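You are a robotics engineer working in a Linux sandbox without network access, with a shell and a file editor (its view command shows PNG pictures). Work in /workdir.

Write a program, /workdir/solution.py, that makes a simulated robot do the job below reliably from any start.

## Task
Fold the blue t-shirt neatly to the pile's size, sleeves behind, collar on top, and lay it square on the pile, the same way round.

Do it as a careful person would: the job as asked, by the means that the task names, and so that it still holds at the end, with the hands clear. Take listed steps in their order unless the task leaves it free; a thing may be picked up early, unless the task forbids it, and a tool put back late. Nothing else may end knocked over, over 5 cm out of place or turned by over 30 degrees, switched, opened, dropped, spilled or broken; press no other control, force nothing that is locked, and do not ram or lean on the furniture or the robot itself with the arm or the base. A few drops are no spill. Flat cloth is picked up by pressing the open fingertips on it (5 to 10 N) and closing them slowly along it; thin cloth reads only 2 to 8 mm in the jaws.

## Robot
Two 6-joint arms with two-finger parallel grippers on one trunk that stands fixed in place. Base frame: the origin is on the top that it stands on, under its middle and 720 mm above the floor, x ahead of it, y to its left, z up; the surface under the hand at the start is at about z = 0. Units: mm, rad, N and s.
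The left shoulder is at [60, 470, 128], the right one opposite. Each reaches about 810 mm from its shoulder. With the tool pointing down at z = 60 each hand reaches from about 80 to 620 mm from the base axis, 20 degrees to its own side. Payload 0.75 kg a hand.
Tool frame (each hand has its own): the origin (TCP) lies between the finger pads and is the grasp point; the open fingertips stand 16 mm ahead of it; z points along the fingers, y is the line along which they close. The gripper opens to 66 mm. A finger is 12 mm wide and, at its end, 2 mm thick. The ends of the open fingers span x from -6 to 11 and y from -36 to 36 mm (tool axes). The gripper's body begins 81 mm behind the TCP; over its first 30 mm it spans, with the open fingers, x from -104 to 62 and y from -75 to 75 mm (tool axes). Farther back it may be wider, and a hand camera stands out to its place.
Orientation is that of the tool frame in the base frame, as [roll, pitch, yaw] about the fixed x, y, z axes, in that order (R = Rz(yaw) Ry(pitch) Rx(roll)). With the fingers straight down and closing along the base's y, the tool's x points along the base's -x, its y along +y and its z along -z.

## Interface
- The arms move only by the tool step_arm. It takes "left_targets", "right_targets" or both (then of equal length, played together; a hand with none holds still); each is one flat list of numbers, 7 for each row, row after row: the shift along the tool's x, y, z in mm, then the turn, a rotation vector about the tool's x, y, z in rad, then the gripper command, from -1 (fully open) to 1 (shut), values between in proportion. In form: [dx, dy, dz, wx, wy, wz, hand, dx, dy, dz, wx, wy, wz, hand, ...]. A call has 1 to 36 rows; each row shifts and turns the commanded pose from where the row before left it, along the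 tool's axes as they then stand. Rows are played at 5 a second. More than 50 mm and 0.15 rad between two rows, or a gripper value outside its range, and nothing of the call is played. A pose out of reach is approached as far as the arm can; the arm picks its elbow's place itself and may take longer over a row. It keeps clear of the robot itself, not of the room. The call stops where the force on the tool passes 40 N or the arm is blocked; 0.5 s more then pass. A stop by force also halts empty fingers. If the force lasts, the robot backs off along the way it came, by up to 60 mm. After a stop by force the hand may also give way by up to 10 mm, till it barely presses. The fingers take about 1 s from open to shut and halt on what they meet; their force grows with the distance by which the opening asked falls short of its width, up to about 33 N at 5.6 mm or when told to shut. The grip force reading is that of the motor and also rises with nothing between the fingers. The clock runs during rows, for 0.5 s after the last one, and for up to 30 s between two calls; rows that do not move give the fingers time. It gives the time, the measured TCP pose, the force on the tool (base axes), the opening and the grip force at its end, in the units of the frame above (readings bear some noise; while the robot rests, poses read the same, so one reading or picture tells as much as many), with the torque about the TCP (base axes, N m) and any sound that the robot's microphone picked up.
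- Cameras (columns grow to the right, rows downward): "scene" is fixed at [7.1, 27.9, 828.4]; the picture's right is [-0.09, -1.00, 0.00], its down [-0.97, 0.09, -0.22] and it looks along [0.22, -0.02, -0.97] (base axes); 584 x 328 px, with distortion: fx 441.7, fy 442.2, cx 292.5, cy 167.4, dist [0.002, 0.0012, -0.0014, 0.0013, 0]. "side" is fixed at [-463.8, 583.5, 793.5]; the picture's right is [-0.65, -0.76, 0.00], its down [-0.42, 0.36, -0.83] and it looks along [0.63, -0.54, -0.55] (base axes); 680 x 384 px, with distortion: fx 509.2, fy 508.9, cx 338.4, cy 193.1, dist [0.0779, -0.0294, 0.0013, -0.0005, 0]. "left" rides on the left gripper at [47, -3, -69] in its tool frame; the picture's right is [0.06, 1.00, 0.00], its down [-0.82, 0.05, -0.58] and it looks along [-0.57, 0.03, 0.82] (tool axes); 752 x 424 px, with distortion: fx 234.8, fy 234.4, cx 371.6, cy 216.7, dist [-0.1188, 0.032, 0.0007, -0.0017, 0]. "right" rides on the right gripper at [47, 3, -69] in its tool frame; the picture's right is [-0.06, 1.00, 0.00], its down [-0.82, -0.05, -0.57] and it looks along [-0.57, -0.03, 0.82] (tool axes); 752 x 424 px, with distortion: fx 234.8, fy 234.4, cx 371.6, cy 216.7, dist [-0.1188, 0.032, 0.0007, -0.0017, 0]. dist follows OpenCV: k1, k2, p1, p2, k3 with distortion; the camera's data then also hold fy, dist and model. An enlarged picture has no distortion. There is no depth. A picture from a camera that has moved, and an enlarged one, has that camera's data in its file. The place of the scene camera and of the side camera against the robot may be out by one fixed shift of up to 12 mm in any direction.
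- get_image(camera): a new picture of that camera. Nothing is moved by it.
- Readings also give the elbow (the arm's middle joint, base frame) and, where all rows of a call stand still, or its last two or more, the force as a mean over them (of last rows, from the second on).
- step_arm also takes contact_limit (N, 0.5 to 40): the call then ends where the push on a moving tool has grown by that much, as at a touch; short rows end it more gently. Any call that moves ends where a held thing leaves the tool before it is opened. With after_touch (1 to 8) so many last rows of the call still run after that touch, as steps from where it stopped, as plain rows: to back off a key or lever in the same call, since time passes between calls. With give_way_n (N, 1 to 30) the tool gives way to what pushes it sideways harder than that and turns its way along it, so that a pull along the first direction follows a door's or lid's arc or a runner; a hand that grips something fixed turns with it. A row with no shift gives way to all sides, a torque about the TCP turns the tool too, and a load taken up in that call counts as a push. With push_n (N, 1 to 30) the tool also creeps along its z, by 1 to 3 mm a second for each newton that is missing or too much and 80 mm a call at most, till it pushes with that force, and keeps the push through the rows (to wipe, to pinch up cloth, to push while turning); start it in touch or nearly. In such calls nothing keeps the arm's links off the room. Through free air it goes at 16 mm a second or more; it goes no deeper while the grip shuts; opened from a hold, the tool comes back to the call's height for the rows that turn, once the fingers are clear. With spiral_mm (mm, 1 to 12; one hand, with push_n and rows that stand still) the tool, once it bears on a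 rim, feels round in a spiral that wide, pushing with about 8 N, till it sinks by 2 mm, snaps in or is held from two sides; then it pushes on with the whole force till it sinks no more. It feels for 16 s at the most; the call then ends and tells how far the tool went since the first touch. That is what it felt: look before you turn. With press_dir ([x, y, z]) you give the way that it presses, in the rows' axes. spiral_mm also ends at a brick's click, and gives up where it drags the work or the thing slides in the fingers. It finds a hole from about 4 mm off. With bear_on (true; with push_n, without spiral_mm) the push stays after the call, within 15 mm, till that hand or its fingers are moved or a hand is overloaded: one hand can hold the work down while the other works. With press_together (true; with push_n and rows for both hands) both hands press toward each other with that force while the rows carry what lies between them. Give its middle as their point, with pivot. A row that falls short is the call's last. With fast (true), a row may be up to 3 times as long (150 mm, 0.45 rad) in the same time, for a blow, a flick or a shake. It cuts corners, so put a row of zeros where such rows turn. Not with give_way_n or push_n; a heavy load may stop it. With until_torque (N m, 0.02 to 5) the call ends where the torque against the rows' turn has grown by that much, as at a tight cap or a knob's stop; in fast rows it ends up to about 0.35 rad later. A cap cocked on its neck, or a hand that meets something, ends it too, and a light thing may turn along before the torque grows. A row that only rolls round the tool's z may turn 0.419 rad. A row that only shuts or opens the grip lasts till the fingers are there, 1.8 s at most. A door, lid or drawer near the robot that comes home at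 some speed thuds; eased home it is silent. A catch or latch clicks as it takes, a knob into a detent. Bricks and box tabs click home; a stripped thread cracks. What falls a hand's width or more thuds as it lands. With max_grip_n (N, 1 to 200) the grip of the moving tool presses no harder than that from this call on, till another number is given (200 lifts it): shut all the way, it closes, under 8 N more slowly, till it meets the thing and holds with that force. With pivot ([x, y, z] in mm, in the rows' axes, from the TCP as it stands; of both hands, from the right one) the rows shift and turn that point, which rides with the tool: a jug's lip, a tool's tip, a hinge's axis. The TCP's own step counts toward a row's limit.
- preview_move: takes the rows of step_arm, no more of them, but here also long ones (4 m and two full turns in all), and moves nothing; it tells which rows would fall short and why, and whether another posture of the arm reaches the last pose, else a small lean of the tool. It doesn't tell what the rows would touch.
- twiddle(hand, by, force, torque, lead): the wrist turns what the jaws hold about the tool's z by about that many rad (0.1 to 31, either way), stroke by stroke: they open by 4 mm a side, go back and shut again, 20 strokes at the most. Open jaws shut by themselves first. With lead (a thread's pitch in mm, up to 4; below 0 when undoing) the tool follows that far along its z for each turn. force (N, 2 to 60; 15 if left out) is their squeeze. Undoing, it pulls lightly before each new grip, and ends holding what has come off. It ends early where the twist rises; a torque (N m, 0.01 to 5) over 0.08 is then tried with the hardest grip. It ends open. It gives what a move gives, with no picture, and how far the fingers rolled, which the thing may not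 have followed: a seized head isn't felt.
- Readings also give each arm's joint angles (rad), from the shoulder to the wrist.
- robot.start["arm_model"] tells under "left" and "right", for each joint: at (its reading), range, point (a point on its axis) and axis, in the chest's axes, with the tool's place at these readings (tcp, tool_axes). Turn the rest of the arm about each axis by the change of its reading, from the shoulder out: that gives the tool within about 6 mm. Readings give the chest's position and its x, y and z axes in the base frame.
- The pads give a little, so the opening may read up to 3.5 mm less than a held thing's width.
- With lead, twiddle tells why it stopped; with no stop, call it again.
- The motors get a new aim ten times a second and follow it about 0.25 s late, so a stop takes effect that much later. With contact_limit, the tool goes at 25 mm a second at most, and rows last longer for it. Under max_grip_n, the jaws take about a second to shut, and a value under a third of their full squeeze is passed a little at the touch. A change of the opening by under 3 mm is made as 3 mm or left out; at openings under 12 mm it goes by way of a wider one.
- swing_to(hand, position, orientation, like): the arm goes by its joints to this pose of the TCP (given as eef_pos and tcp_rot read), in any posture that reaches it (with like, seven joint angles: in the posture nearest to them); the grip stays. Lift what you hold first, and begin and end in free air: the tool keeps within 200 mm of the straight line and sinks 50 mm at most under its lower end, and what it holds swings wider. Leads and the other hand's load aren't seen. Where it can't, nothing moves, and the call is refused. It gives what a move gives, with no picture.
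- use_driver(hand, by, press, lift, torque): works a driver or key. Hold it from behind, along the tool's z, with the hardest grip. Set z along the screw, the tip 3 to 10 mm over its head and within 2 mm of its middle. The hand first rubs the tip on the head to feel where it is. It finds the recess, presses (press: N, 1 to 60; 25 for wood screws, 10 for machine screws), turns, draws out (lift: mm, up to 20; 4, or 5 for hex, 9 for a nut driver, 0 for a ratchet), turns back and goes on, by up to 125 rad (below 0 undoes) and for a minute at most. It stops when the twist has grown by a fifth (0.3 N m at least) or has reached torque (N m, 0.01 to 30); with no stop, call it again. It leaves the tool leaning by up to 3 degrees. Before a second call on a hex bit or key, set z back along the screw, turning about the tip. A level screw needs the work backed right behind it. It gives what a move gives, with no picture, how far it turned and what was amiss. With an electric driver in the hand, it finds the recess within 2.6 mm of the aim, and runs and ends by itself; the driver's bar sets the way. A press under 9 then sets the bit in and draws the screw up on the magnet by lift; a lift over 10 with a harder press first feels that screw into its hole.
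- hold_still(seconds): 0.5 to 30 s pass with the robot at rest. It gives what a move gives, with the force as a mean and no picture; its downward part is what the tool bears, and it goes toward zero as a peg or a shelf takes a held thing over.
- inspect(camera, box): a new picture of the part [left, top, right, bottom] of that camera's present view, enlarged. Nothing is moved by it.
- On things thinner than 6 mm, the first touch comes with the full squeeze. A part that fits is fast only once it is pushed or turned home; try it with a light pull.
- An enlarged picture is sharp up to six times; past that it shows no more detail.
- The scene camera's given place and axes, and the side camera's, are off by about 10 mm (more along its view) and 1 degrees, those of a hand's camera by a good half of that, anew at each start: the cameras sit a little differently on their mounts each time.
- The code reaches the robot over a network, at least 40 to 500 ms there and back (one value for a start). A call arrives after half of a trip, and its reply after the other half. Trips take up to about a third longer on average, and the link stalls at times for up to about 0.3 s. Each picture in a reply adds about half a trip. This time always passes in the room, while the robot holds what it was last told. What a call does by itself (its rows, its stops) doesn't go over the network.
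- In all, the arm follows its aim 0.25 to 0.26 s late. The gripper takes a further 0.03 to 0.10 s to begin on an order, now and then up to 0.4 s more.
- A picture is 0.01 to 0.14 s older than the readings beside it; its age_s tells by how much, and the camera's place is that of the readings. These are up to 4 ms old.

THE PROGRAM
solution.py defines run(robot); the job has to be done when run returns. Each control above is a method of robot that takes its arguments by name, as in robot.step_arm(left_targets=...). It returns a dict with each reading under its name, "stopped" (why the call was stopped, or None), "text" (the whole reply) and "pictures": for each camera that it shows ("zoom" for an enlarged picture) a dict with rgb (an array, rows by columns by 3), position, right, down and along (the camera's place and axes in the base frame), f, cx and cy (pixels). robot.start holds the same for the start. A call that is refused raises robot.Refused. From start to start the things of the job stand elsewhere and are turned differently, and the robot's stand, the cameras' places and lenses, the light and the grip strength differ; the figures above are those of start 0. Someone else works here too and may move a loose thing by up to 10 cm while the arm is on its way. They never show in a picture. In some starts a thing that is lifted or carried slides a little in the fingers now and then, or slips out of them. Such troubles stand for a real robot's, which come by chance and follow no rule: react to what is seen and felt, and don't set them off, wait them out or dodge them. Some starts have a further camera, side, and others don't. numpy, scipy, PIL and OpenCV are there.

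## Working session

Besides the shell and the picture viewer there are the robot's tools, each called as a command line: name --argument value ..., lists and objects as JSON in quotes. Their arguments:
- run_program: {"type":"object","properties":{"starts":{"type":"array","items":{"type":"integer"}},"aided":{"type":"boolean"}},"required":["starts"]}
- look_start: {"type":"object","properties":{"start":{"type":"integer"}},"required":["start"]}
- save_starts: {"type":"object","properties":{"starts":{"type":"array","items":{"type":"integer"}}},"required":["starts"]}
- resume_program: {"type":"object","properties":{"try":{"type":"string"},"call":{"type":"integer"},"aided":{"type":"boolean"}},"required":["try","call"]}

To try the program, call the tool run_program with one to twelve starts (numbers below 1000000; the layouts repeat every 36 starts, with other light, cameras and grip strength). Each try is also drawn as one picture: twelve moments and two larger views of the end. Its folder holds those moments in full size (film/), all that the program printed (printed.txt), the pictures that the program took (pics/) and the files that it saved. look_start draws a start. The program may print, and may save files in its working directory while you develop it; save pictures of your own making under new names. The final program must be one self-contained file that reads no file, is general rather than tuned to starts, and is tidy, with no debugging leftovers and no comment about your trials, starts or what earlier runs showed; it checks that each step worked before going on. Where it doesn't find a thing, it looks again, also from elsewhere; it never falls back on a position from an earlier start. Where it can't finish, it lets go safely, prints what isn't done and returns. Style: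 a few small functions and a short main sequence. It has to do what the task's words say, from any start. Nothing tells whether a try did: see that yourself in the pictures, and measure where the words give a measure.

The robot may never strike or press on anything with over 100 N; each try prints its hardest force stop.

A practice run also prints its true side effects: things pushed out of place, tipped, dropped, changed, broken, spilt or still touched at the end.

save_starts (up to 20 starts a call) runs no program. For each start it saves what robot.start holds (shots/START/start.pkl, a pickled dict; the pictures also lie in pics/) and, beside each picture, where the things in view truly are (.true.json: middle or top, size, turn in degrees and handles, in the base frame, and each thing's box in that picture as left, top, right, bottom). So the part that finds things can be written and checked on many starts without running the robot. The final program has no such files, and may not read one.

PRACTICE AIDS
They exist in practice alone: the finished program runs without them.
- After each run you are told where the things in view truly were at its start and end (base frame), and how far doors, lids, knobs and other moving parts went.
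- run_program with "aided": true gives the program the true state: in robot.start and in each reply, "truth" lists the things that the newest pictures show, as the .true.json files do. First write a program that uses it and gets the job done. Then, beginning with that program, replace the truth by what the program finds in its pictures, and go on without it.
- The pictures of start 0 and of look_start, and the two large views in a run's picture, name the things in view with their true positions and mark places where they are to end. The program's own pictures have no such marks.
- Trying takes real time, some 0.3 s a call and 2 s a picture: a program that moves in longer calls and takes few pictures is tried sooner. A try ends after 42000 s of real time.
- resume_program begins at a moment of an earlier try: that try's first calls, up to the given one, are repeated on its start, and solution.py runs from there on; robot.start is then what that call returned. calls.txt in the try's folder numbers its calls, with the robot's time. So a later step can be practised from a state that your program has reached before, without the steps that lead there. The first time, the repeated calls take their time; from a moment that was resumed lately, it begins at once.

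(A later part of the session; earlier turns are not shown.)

View /workdir/view/a.png

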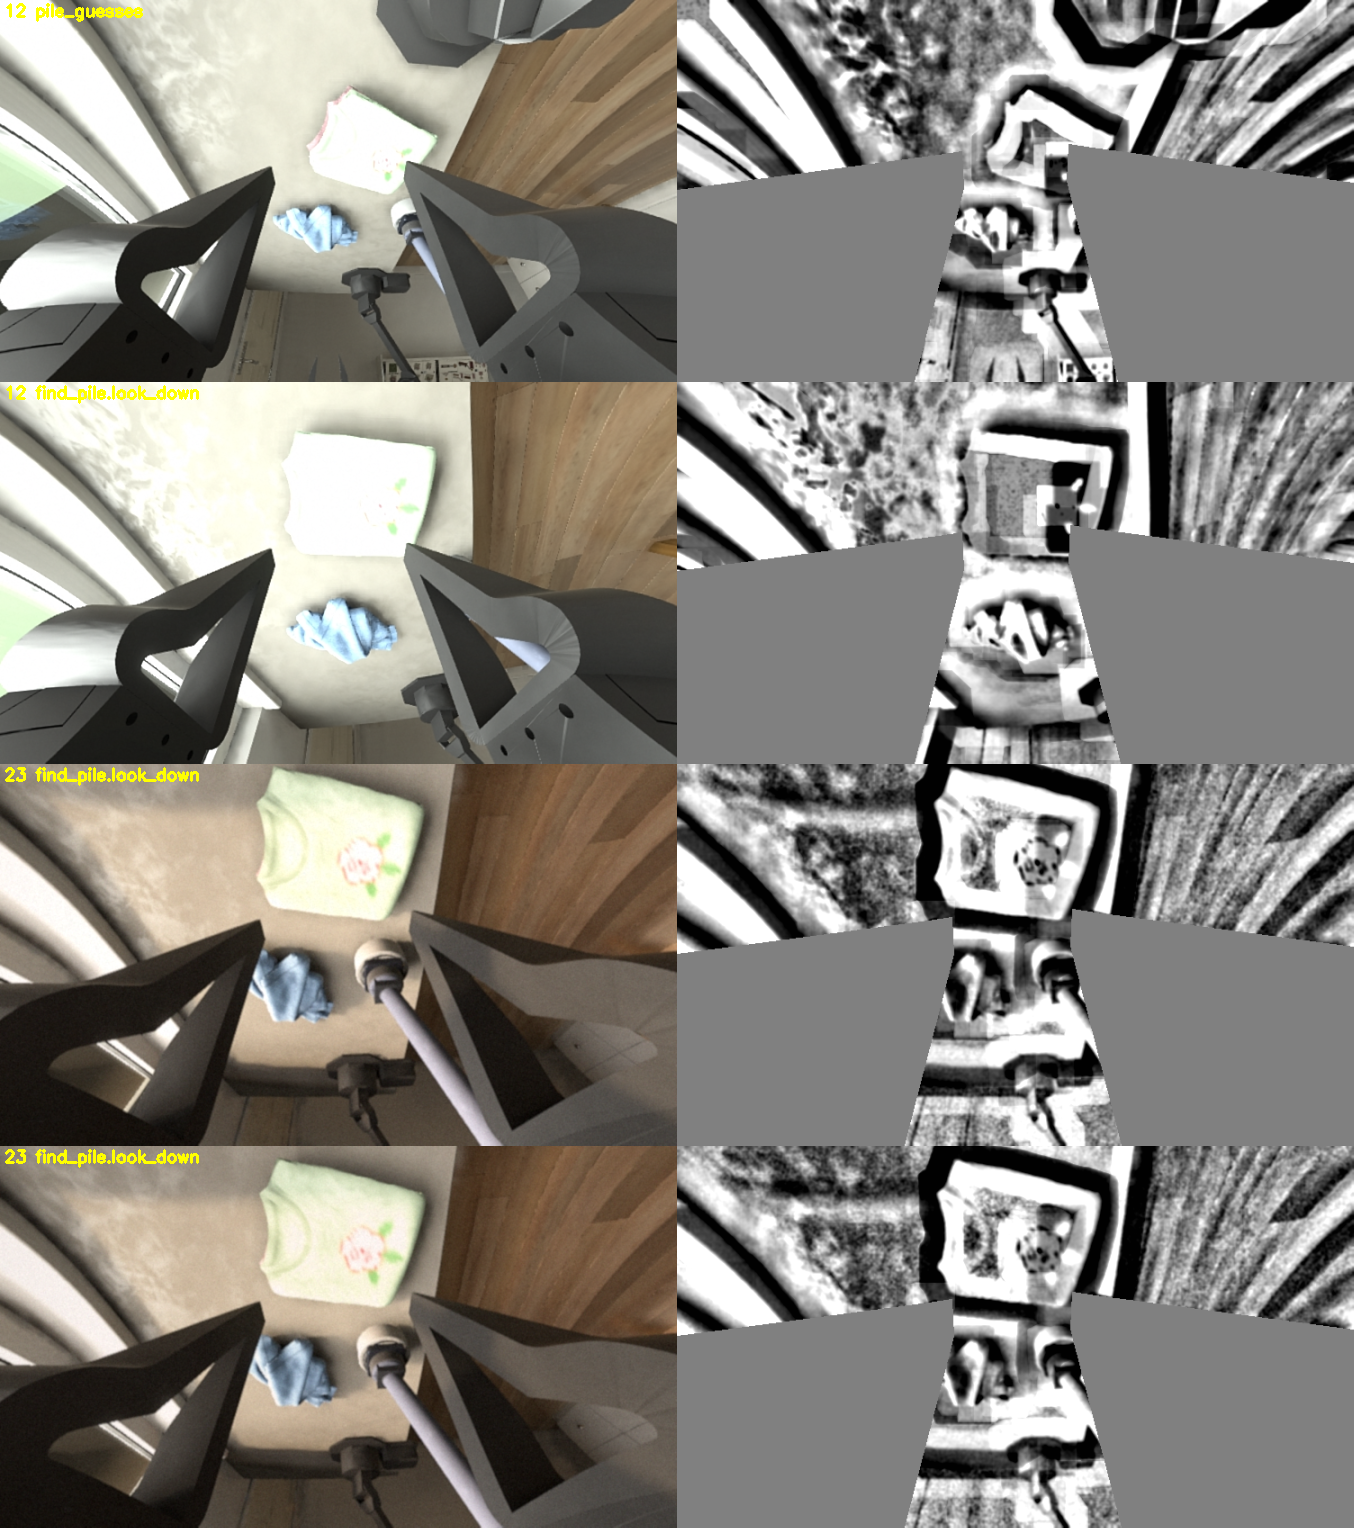

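```bash
cd /workdir/dev; ls; wc core.py
```

```text
core.py
dry.sh
e10.py
e11.py
e12.py
e2.py
e3.py
e4.py
e5.py
e6.py
e7.py
e8.py
e9.py
exa.py
exb.py
f1.py
fake.py
first.py
g1.py
g2.py
g3.py
g4.py
g5.py
geo.py
ghost.py
grips.py
h1.py
h2.py
k1.py
k10.py
k2.py
k3.py
k4.py
k5.py
k6.py
k7.py
k8.py
k9.py
kin.py
lay.py
ld.py
lib0.py
lib1.py
mounts.pkl
o1.py
o2.py
o3.py
off.py
p1.py
r1.py
see.py
seg.py
sheet.py
show.py
spy.py
t1.py
t2.py
t3.py
t4.py
t5.py
tops.py
  577  3863 29400 core.py
```

```bash
cd /workdir/dev; sed -n 1,420p core.py
```

```text
"""Fold the crumpled blue t-shirt and lay it on the pile.

The shirt is lifted by its cuffs and spread, taken again at the hem and at a shoulder, laid down
to and fro so that both sides and sleeves fold behind, picked up across its middle and laid doubled
on the pile. Lengths are in mm and angles in rad, in the base frame unless a Frame is named.
"""
from collections import namedtuple
from contextlib import suppress

import cv2
import numpy as np
from scipy.spatial.transform import Rotation

HANDS = ("left", "right")
SIDE = {"left": 1, "right": -1}
ARM_ROOT = {hand: np.array([60.0, 470 * SIDE[hand], 128]) for hand in HANDS}
REACH = 778
OPEN, SHUT, KEEP = 66, 0, np.nan

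# The spread shirt: u across from its middle, v from the collar down to the hem.
HALF_SHIRT = [(0, 8), (30, 6), (53, 0), (140, 43), (247, 100), (199, 180), (157, 171), (157, 422)]
SHIRT = HALF_SHIRT + [(-u, v) for u, v in HALF_SHIRT[::-1]]
FOLDED_LENGTH = 222

# The crumpled shirt from above: u runs from the cuff at one end to the cuff at the other.
HEAP = [(238, 22), (208, 51), (195, 46), (148, 56), (112, 73), (85, 61), (61, 70), (38, 52), (37, 13),
        (25, 5), (5, 4), (-6, -18), (8, -29), (11, -38), (-7, -83), (17, -107), (44, -97), (61, -103),
        (133, -69), (161, -84), (189, -60), (196, -46), (249, -22)]

# A place to pinch: its point on an outline, the way that the hand faces there, the hand's lean and opening,
# the part of the outline (middle, half size) by which it is found, and how far (mm, rad) it may be from a guess.
Grip = namedtuple("Grip", "name outline point facing lean jaws spot size doubt z")
CUFFS = (Grip("the first cuff", HEAP, (8, -14), (1, 0), 0.3, 50, (8, -14), (90, 100), (110, 0.15), 18),
         Grip("the second cuff", HEAP, (230, -10), (-1, 0), 0.3, 44, (230, -10), (90, 100), (110, 0.15), 8))
HEM = Grip("the hem", SHIRT, (97, 406), (0, -1), 0.25, 40, (130, 415), (85, 60), (75, 0.6), 5)
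SHOULDER = Grip("the shoulder", SHIRT, (96, 37), (0, 1), 0.2, 44, (80, 15), (100, 60), (36, 0.2), 6)

# The pile's top, with v from its middle toward the collar; its print is a hole in the outline.
HALF_PILE = [(0, 99), (25, 100), (45, 107), (58, 97), (86, 88), (85, 0), (81, -98), (72, -106), (0, -108),
             (0, -67), (21, -58), (30, -37), (21, -16), (0, -7)]
PILE = HALF_PILE + [(-u, v) for u, v in HALF_PILE[::-1]]
PILE_TOP = 42


class Trouble(Exception):
    """A step has not worked and the job cannot go on."""


# ---------------------------------------------------------------- geometry

def unit(angle):
    return np.array([np.cos(angle), np.sin(angle)])


def heading(vector):
    return np.arctan2(vector[1], vector[0])


def left_of(vector):
    return np.array([-vector[1], vector[0]])


def wrap(angle, around=0.0, period=2 * np.pi):
    return around + (angle - around + period / 2) % period - period / 2


class Frame:
    """Axes on the table with v along angle; u lies to its right, or to its left if flip is -1."""

    def __init__(self, origin, angle, flip=1):
        self.origin, self.angle, self.flip = np.array(origin, float), angle, flip
        self.v = unit(angle)
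        self.u = -flip * left_of(self.v)

    def at(self, points):
        return self.origin + np.asarray(points, float) @ [self.u, self.v]

    def inside(self, xy):
        return (np.asarray(xy) - self.origin) @ np.transpose([self.u, self.v])

    def pinned(self, point, xy, turn=0.0):
        """This frame turned and shifted so that its own point comes to lie at xy."""
        angle = self.angle + turn
        return Frame(xy - Frame((0, 0), angle, self.flip).at(point), angle, self.flip)


# ---------------------------------------------------------------- arms

def aim(xy=(KEEP, KEEP), z=KEEP, yaw=KEEP, lean=(KEEP, KEEP), jaws=KEEP):
    """A goal for one hand. It faces along yaw, closes across that, and its fingers tilt toward lean."""
    return np.array([*xy, z, yaw, *lean, jaws], float)


def tilt(lean):
    return Rotation.from_rotvec(np.asarray(lean) @ [[0, -1, 0], [1, 0, 0]])


def strain(hand, tcp, leans):
    """How far each lean is from what the arm can do at tcp without meeting its own stand."""
    fingers = tilt(leans).apply([0, 0, -1])
    wrist = tcp - 200 * fingers
    arm, out = wrist - ARM_ROOT[hand], (tcp - ARM_ROOT[hand])[:2]
    length, level = np.linalg.norm(arm, axis=1), np.linalg.norm(arm[:, :2], axis=1)
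    slope, bend = np.arctan2(level, arm[:, 2]), np.arccos(np.minimum(length / 606, 1))
    forearm = np.c_[arm[:, :2] * (np.sin(slope + bend) / level)[:, None], np.cos(slope + bend)]
    pole = np.hypot(wrist[:, 0] - np.interp(wrist[:, 2], [100, 420], [0, -100]),
                    np.maximum(wrist[:, 1] * SIDE[hand] - 40, 0))
    most_lean = np.interp(np.linalg.norm(out), [120, 160, 205, 260], [0.05, 0.42, 0.7, 2])
    excess = [length - 596, 300 * (slope - bend - 1.39), 200 * (np.cos(2.08) - (forearm * fingers).sum(1)), 90 - pole,
              200 * (leans @ unit(heading(out)) - most_lean)]
    return np.maximum(excess, 0).sum(0)


def nearest_lean(hand, goal):
    """The goal's lean, or the nearest one that the arm can take."""
    lean = goal[4:6]
    if strain(hand, goal[:3], lean[None])[0] > 0:
        for spacing in (0.1, 0.01):
            leans = lean + spacing * np.mgrid[-16:17, -16:17].reshape(2, -1).T
            lean = leans[np.argmin(strain(hand, goal[:3], leans) + np.linalg.norm(leans - goal[4:6], axis=1))]
    return lean


def tool_pose(hand, goal):
    return goal[:3], tilt(nearest_lean(hand, goal)) * Rotation.from_euler("yz", [np.pi, goal[3]])


def levelled(hand, goal):
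    """The goal turned so that the hand faces the way it has to lean, which keeps both fingertips level."""
    lean = nearest_lean(hand, goal)
    return aim(goal[:2], goal[2], heading(lean), lean, goal[6])


class Arms:
    """Moves the hands through goals and keeps track of the poses that were commanded."""

    def __init__(self, robot):
        self.robot, self.readings, self.goal, self.sent = robot, robot.start, {}, {}
        self.mounts = {hand: [] for hand in HANDS}
        for hand in HANDS:
            self.take_measured(hand, self.opening(hand))

    def position(self, hand):
        return np.array(self.readings[hand + "_eef_pos"], float)

    def rotation(self, hand):
        return Rotation.from_euler("xyz", self.readings[hand + "_tcp_rot"])

    def opening(self, hand):
        return self.readings[hand + "_gripper_width"]

    def holds(self, hand):
        return 1 < self.opening(hand) < 15

    def take_measured(self, hand, jaws):
        self.sent[hand] = position, rotation = self.position(hand), self.rotation(hand)
        fingers = rotation.apply([0, 0, 1])
        lean = unit(heading(fingers)) * np.arccos(np.clip(-fingers[2], -1, 1))
        yaw = heading((tilt(lean).inv() * rotation).apply([-1, 0, 0]))
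        self.goal[hand] = aim(position[:2], position[2], wrap(yaw, heading(position - ARM_ROOT[hand])), lean, jaws)

    def plan(self, leg, hands, step):
        """Rows that lead the hands to the goals of one leg, each with the pose where it ends."""
        start = dict(self.goal)
        for hand in set(hands) & set(leg):
            goal = self.goal[hand] = np.where(np.isnan(leg[hand]), start[hand], leg[hand])
            out = goal[:2] - ARM_ROOT[hand][:2]
            goal[:2] -= out * max(0, 1 - REACH / np.linalg.norm(out))
            goal[3] = wrap(goal[3], heading(out))
        ways = {hand: self.goal[hand] - start[hand] for hand in hands}
        count = max(max(np.linalg.norm(way[:3]) / leg.get("step", step), np.linalg.norm(way[3:6]) / 0.13)
                    for way in ways.values())
        for share in np.linspace(0, 1, max(int(np.ceil(count)), leg.get("rows", 1)) + 1)[1:]:
            poses = {hand: tool_pose(hand, start[hand] + ways[hand] * share) for hand in hands}
            steps = {hand: (poses[hand][0] - self.sent[hand][0], (self.sent[hand][1].inv() * poses[hand][1]).as_rotvec())
                     for hand in hands}
            parts = 1 + int(max(max(np.linalg.norm(shift) / 49.5, np.linalg.norm(turn) / 0.149)
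                                for shift, turn in steps.values()))
            for _ in range(parts):
                row = {}
                for hand, (shift, turn) in steps.items():
                    position, rotation = self.sent[hand]
                    row[hand] = [*rotation.inv().apply(shift / parts), *turn / parts,
                                 np.clip(1 - self.goal[hand][6] / 33, -1, 1)]
                    self.sent[hand] = position + shift / parts, rotation * Rotation.from_rotvec(turn / parts)
                yield row, dict(self.sent)

    def move(self, *legs, step=45, **options):
        """Play legs like {hand: aim(...)}; a leg may also name its "step" in mm or its least number of "rows"."""
        hands = [hand for hand in HANDS if any(hand in leg for leg in legs)]
        rows = [row for leg in legs for row in self.plan(leg, hands, step)]
        for first in range(0, len(rows), 36):
            batch = rows[first:first + 36]
            targets = {hand + "_targets": [float(x) for row, _ in batch for x in row[hand]] for hand in hands}
            self.readings = self.robot.step_arm(**targets, **options)
            short = max(np.linalg.norm(self.position(hand) - batch[-1][1][hand][0]) for hand in hands) > 55
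            if self.readings["stopped"] or short:
                for hand in hands:
                    self.take_measured(hand, self.goal[hand][6])
                raise Trouble(self.readings["stopped"] or "an arm fell short of its goal")

    def miss(self, hand, goal):
        """What sag and friction have left of the way to a goal, in a form that can be added to goals."""
        return np.r_[goal[:3] - self.position(hand), 0, 0, 0, 0]

    def rise(self, hands, z):
        low = [hand for hand in hands if self.goal[hand][2] < z]
        if low:
            self.move({hand: aim(z=z) for hand in low})

    def park(self, hands=HANDS):
        self.rise(hands, 170)
        self.move({hand: aim((215, 370 * SIDE[hand]), 320, -SIDE[hand] * np.pi / 2, (0, -0.22 * SIDE[hand]), OPEN)
                   for hand in hands})

    def let_go(self, hands, away=(0, 0)):
        """Open a little, so that the fingers do not spread the cloth, and draw them out of it."""
        goals = {hand: self.goal[hand] for hand in hands}
        self.move(dict({hand: aim(jaws=30) for hand in hands}, rows=3),
                  dict({hand: aim(goal[:2] + away, goal[2] + 45) for hand, goal in goals.items()}, step=25),
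                  {hand: aim(z=max(130, goal[2] + 60)) for hand, goal in goals.items()})

    def put_down(self):
        holding = [hand for hand in HANDS if self.goal[hand][6] == SHUT]
        if holding:
            self.move({hand: aim(z=min(self.goal[hand][2], 90)) for hand in holding}, step=30)
            self.let_go(holding)

    def press_and_shut(self, hands, force):
        """Press the open fingertips down and shut them; the command is left as deep as the hand crept."""
        down = np.mean([self.rotation(hand).inv().apply([0, 0, -1]) for hand in hands], 0)
        self.move(dict({hand: aim() for hand in hands}, rows=7), {hand: aim(jaws=SHUT) for hand in hands},
                  push_n=force, press_dir=(down / np.linalg.norm(down)).tolist(), max_grip_n=25)
        for hand in hands:
            self.goal[hand][2] = self.position(hand)[2] - 5
            self.sent[hand] = np.r_[self.sent[hand][0][:2], self.goal[hand][2]], self.sent[hand][1]

    def pinch(self, goals, what):
        """Pinch up the cloth under the goals; a miss is tried again a little farther in and harder."""
        goals = {hand: levelled(hand, goal) for hand, goal in goals.items()}
        for attempt in range(4):
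            self.move(dict(goals, rows=3), step=25)
            self.move({hand: aim((goal + self.miss(hand, goal))[:2] + unit(goal[3]) * 4 * attempt)
                       for hand, goal in goals.items()}, {hand: aim(z=21) for hand in goals}, step=10)
            self.press_and_shut(goals, 6 + 2 * attempt)
            weak = [hand for hand in goals if self.readings[hand + "_grip_force"] < 18]
            if weak:
                self.move({hand: aim(z=32) for hand in weak}, step=8)
                self.move({hand: aim(jaws=SHUT) for hand in weak}, max_grip_n=25)
            goals = {hand: goal for hand, goal in goals.items() if not self.holds(hand)}
            if not goals:
                return
            self.move(dict({hand: aim(z=45, jaws=goal[6]) for hand, goal in goals.items()}, rows=3))
        raise Trouble("the fingers got no hold of " + what)

    def carry(self, *legs, step=45):
        """Move, and check that every hand that held the shirt still does."""
        holding = [hand for hand in HANDS if self.goal[hand][6] == SHUT]
        self.move(*legs, step=step)
        if not all(self.holds(hand) for hand in holding):
            raise Trouble("the shirt slipped out of the fingers")

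    def carry_exactly(self, *legs, step):
        """Carry leg by leg, adding to each leg what the one before fell short by."""
        extra = {hand: np.zeros(7) for hand in HANDS}
        for leg in legs:
            self.carry(dict(leg, **{hand: leg[hand] + extra[hand] for hand in HANDS}), step=step)
            extra = {hand: self.miss(hand, self.goal[hand]) for hand in HANDS}


# ---------------------------------------------------------------- seeing

def project(camera, points):
    rays = np.asarray(points, float) - camera["position"]
    depth = np.maximum(rays @ camera["along"], 1e-3)
    x, y = rays @ camera["right"] / depth, rays @ camera["down"] / depth
    k1, k2, p1, p2 = camera["dist"][:4]
    r2 = np.minimum(x * x + y * y, 9)
    gain = 1 + k1 * r2 + k2 * r2 * r2
    return np.stack([camera["f"] * (x * gain + 2 * p1 * x * y + p2 * (r2 + 2 * x * x)) + camera["cx"],
                     camera["fy"] * (y * gain + p1 * (r2 + 2 * y * y) + 2 * p2 * x * y) + camera["cy"]], -1)


def blue(view):
    """+1 on the shirt and -1 off it, with the table as the measure of grey."""
    r, g, b = np.log(view.rgb + 12).transpose(2, 0, 1)
    b, g = b - r, g - r
    grey = (np.abs(b + 0.05) < 0.22) & (np.abs(g - 0.45 * b) < 0.07) & (view.rgb.min(2) > 50) & (view.rgb.max(2) < 240)
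    if grey.any():
        b, g = b - np.median(b[grey]), g - np.median(g[grey])
    sure = (b > 0.3) & (g > 0.1) & (b > g)
    washed_out = (b > np.interp(view.rgb[..., 2], [215, 252], [0.3, 0.1])) & (b > g - 0.02) & (g > 0.03)
    count, patches = cv2.connectedComponents((sure | washed_out).astype(np.uint8))
    return np.where(np.bincount(patches[sure], minlength=count) > 40, 1, -1)[patches]


def pale(view):
    """Up to +1 where it is lighter and greener than round about, like the pile's top, and down to -1."""
    r, g, b = cv2.blur(view.rgb, (3, 3)).transpose(2, 0, 1)
    light = np.log((g + 20) / (275 - g)) + (2 * g - r - b) / 50
    around = np.ones([int(56 * view.camera["f"] / (view.camera["position"][2] - view.z)) | 1] * 2)
    high = cv2.dilate(np.where(view.clear, light, -9), around)
    low = cv2.erode(np.where(view.clear, light, 9), around)
    return np.clip(2 * (2 * light - high - low) / (np.abs(high - low) + 0.5), -1, 1)


def mount_error(camera, tips, rotation):
    """How far a hand's camera sits from its given place, judged by where it sees the dark fingertips; [] if unclear."""
    grey, expected, offsets = np.log(camera["rgb"].mean(2, dtype=np.float32) + 20), project(camera, tips), []
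    for side, tip in zip((-1, 1), expected):
        wedge = np.ones((61, 61), np.float32)
        cv2.fillPoly(wedge, [np.array([(0, 0), (60, 30), (60, 70), (18, 70), (-4, 16)]) * (side, 1) + (30, 20)], 0)
        around = cv2.getRectSubPix(grey, (121, 121), (tip[0], tip[1] + 10))
        _, score, _, at = cv2.minMaxLoc(cv2.matchTemplate(around, wedge, cv2.TM_CCOEFF_NORMED))
        if score < 0.72:
            return []
        offsets += [at[0] - 30, at[1] - 30]
    slopes = [(project(camera, tips - axis) - expected).ravel() for axis in rotation.apply(np.eye(3))]
    return [np.linalg.lstsq(np.transpose(slopes), offsets, rcond=None)[0]]


class View:
    """A new picture, read on a level plane: +1 on the colour sought, -1 off it, 0 where it does not tell."""

    def __init__(self, arms, name, colour, z):
        self.camera, self.z = dict(arms.robot.get_image(camera=name)["pictures"][name]), z
        self.rgb = cv2.GaussianBlur(self.camera["rgb"].astype(np.float32), (0, 0), 0.8)
        self.clear = np.ones(self.rgb.shape[:2], np.uint8)
        if name in HANDS:
            self.allow_for_fingers(arms, name)
        self.evidence = np.float32(colour(self) * self.clear)

    def allow_for_fingers(self, arms, hand):
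        rotation, mounts = arms.rotation(hand), arms.mounts[hand]
        tips = arms.position(hand) + rotation.apply([(6, side * arms.opening(hand) / 2, 16) for side in (-1, 1)])
        mounts += mount_error(self.camera, tips, rotation)
        if mounts:
            self.camera["position"] = self.camera["position"] + rotation.apply(np.median(mounts, 0))
        finger = np.array([(-16, -16), (10, -12), (330, 30), (450, 30), (450, 330), (60, 330), (-18, 25)])
        for side, tip in zip((-1, 1), project(self.camera, tips)):
            cv2.fillPoly(self.clear, [np.int32(tip + finger * (side, 1))], 0)

    def __call__(self, xy):
        pixels = project(self.camera, np.concatenate([xy, np.full_like(xy[..., :1], self.z)], -1))
        return cv2.remap(self.evidence, pixels.astype(np.float32), None, cv2.INTER_LINEAR)


def square(half, cell):
    line = np.arange(-int(half / cell), int(half / cell) + 1) * float(cell)
    return np.stack(np.meshgrid(line, line), -1)


def fit(view, outline, frame, spot, size, reach, span, cell=2):
    """Shift frame by up to reach and turn it by up to span till the outline, within size of its
    point spot, suits the view best. Gives that frame and the share of the outline that agrees."""
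    grid = square(max(size), cell)
    inside = np.zeros(grid.shape[:2], np.uint8)
    cv2.fillPoly(inside, [np.int32(((np.array(outline) - spot) / cell + len(grid) // 2) * 16)], 1, shift=4)
    depth = cell * (cv2.distanceTransform(inside, cv2.DIST_L2, 5) - cv2.distanceTransform(1 - inside, cv2.DIST_L2, 5))
    window = np.clip(3 - 3 * np.linalg.norm(grid / size, axis=2), 0, 1)
    weights = np.float32(np.sign(depth) * np.exp(-(np.clip(depth, -99, 99) / 22) ** 2) * window)
    best, search = (frame, -1), square(max(size) + reach, cell) + spot
    for turn in np.linspace(-span, span, 2 * int(span / 0.045) + 1):
        tried = frame.pinned(spot, frame.at(spot), turn)
        scores = cv2.matchTemplate(view(tried.at(search)), weights, cv2.TM_CCORR) / np.abs(weights).sum()
        _, score, _, at = cv2.minMaxLoc(scores)
        if score > best[1]:
            best = tried.pinned(spot, tried.at(spot + (np.array(at) - len(scores) // 2) * cell)), score
    return best


def edge(view, start, way, reach=150):
    """The distance from start along way at which the colour ends."""
    distances = np.arange(0.0, reach)
    band = start + distances[:, None, None] * way + np.arange(-12, 13, 3)[:, None] * left_of(way)
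    return distances[np.argmax(np.cumsum(view(band).mean(1)))]


def home_in(arms, hand, grip, frame):
    """Bring a hand down over a grip, fitting its outline anew on the way; gives the goal for the pinch."""
    arms.rise([hand], 150)
    for z, doubt in ((150, grip.doubt), (105, (26, 0.15)), (62, (12, 0))):
        facing = frame.at(grip.facing) - frame.origin
        arms.move({hand: aim(frame.at(grip.point), z, heading(facing), facing * grip.lean, OPEN)})
        frame, score = fit(View(arms, hand, blue, grip.z), grip.outline, frame, grip.spot, grip.size, *doubt)
        if score < 0.4:
            raise Trouble(grip.name + " was not found")
    return aim(frame.at(grip.point), 45, heading(facing), facing * grip.lean, grip.jaws)


def look_down(arms, hand, point, along, colour, z, height):
    """The view of a point on the level z from a hand that faces along or against the given way."""
    facing = unit(wrap(heading(along), heading(point - ARM_ROOT[hand][:2]), np.pi))
    arms.rise([hand], z + 75)
    arms.move({hand: aim(point + (32 - 0.21 * height) * facing, max(z + height, arms.goal[hand][2]),
                         heading(facing), (0, 0), OPEN)}, {hand: aim(z=z + height)})
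    return View(arms, hand, colour, z)


def middle_across(arms, hand, point, along, height=60):
    """The middle of the folded shirt beside point, its width there and the view."""
    view = look_down(arms, hand, point, along, blue, 8, height)
    left, right = (edge(view, point, side * left_of(along)) for side in (1, -1))
    return point + left_of(along) * (left - right) / 2, left + right, view


def find_end(arms, hand, tip, out):
    """The middle of the folded shirt's end that points along out, and its width there."""
    for height in (140, 75):
        middle, width, view = middle_across(arms, hand, tip - 35 * out, out, height)
        tip = middle + out * (edge(view, middle - 30 * out, out) - 30)
    return tip, width


def find_heap(arms):
    for name in ("scene", *HANDS):
        heap, score = fit(View(arms, name, blue, 12), HEAP, Frame((100, 0), np.pi / 2), (120, -15), (190, 150), 300, np.pi, 4)
        if score > 0.5:
            return heap
    raise Trouble("the crumpled shirt was not found")
```

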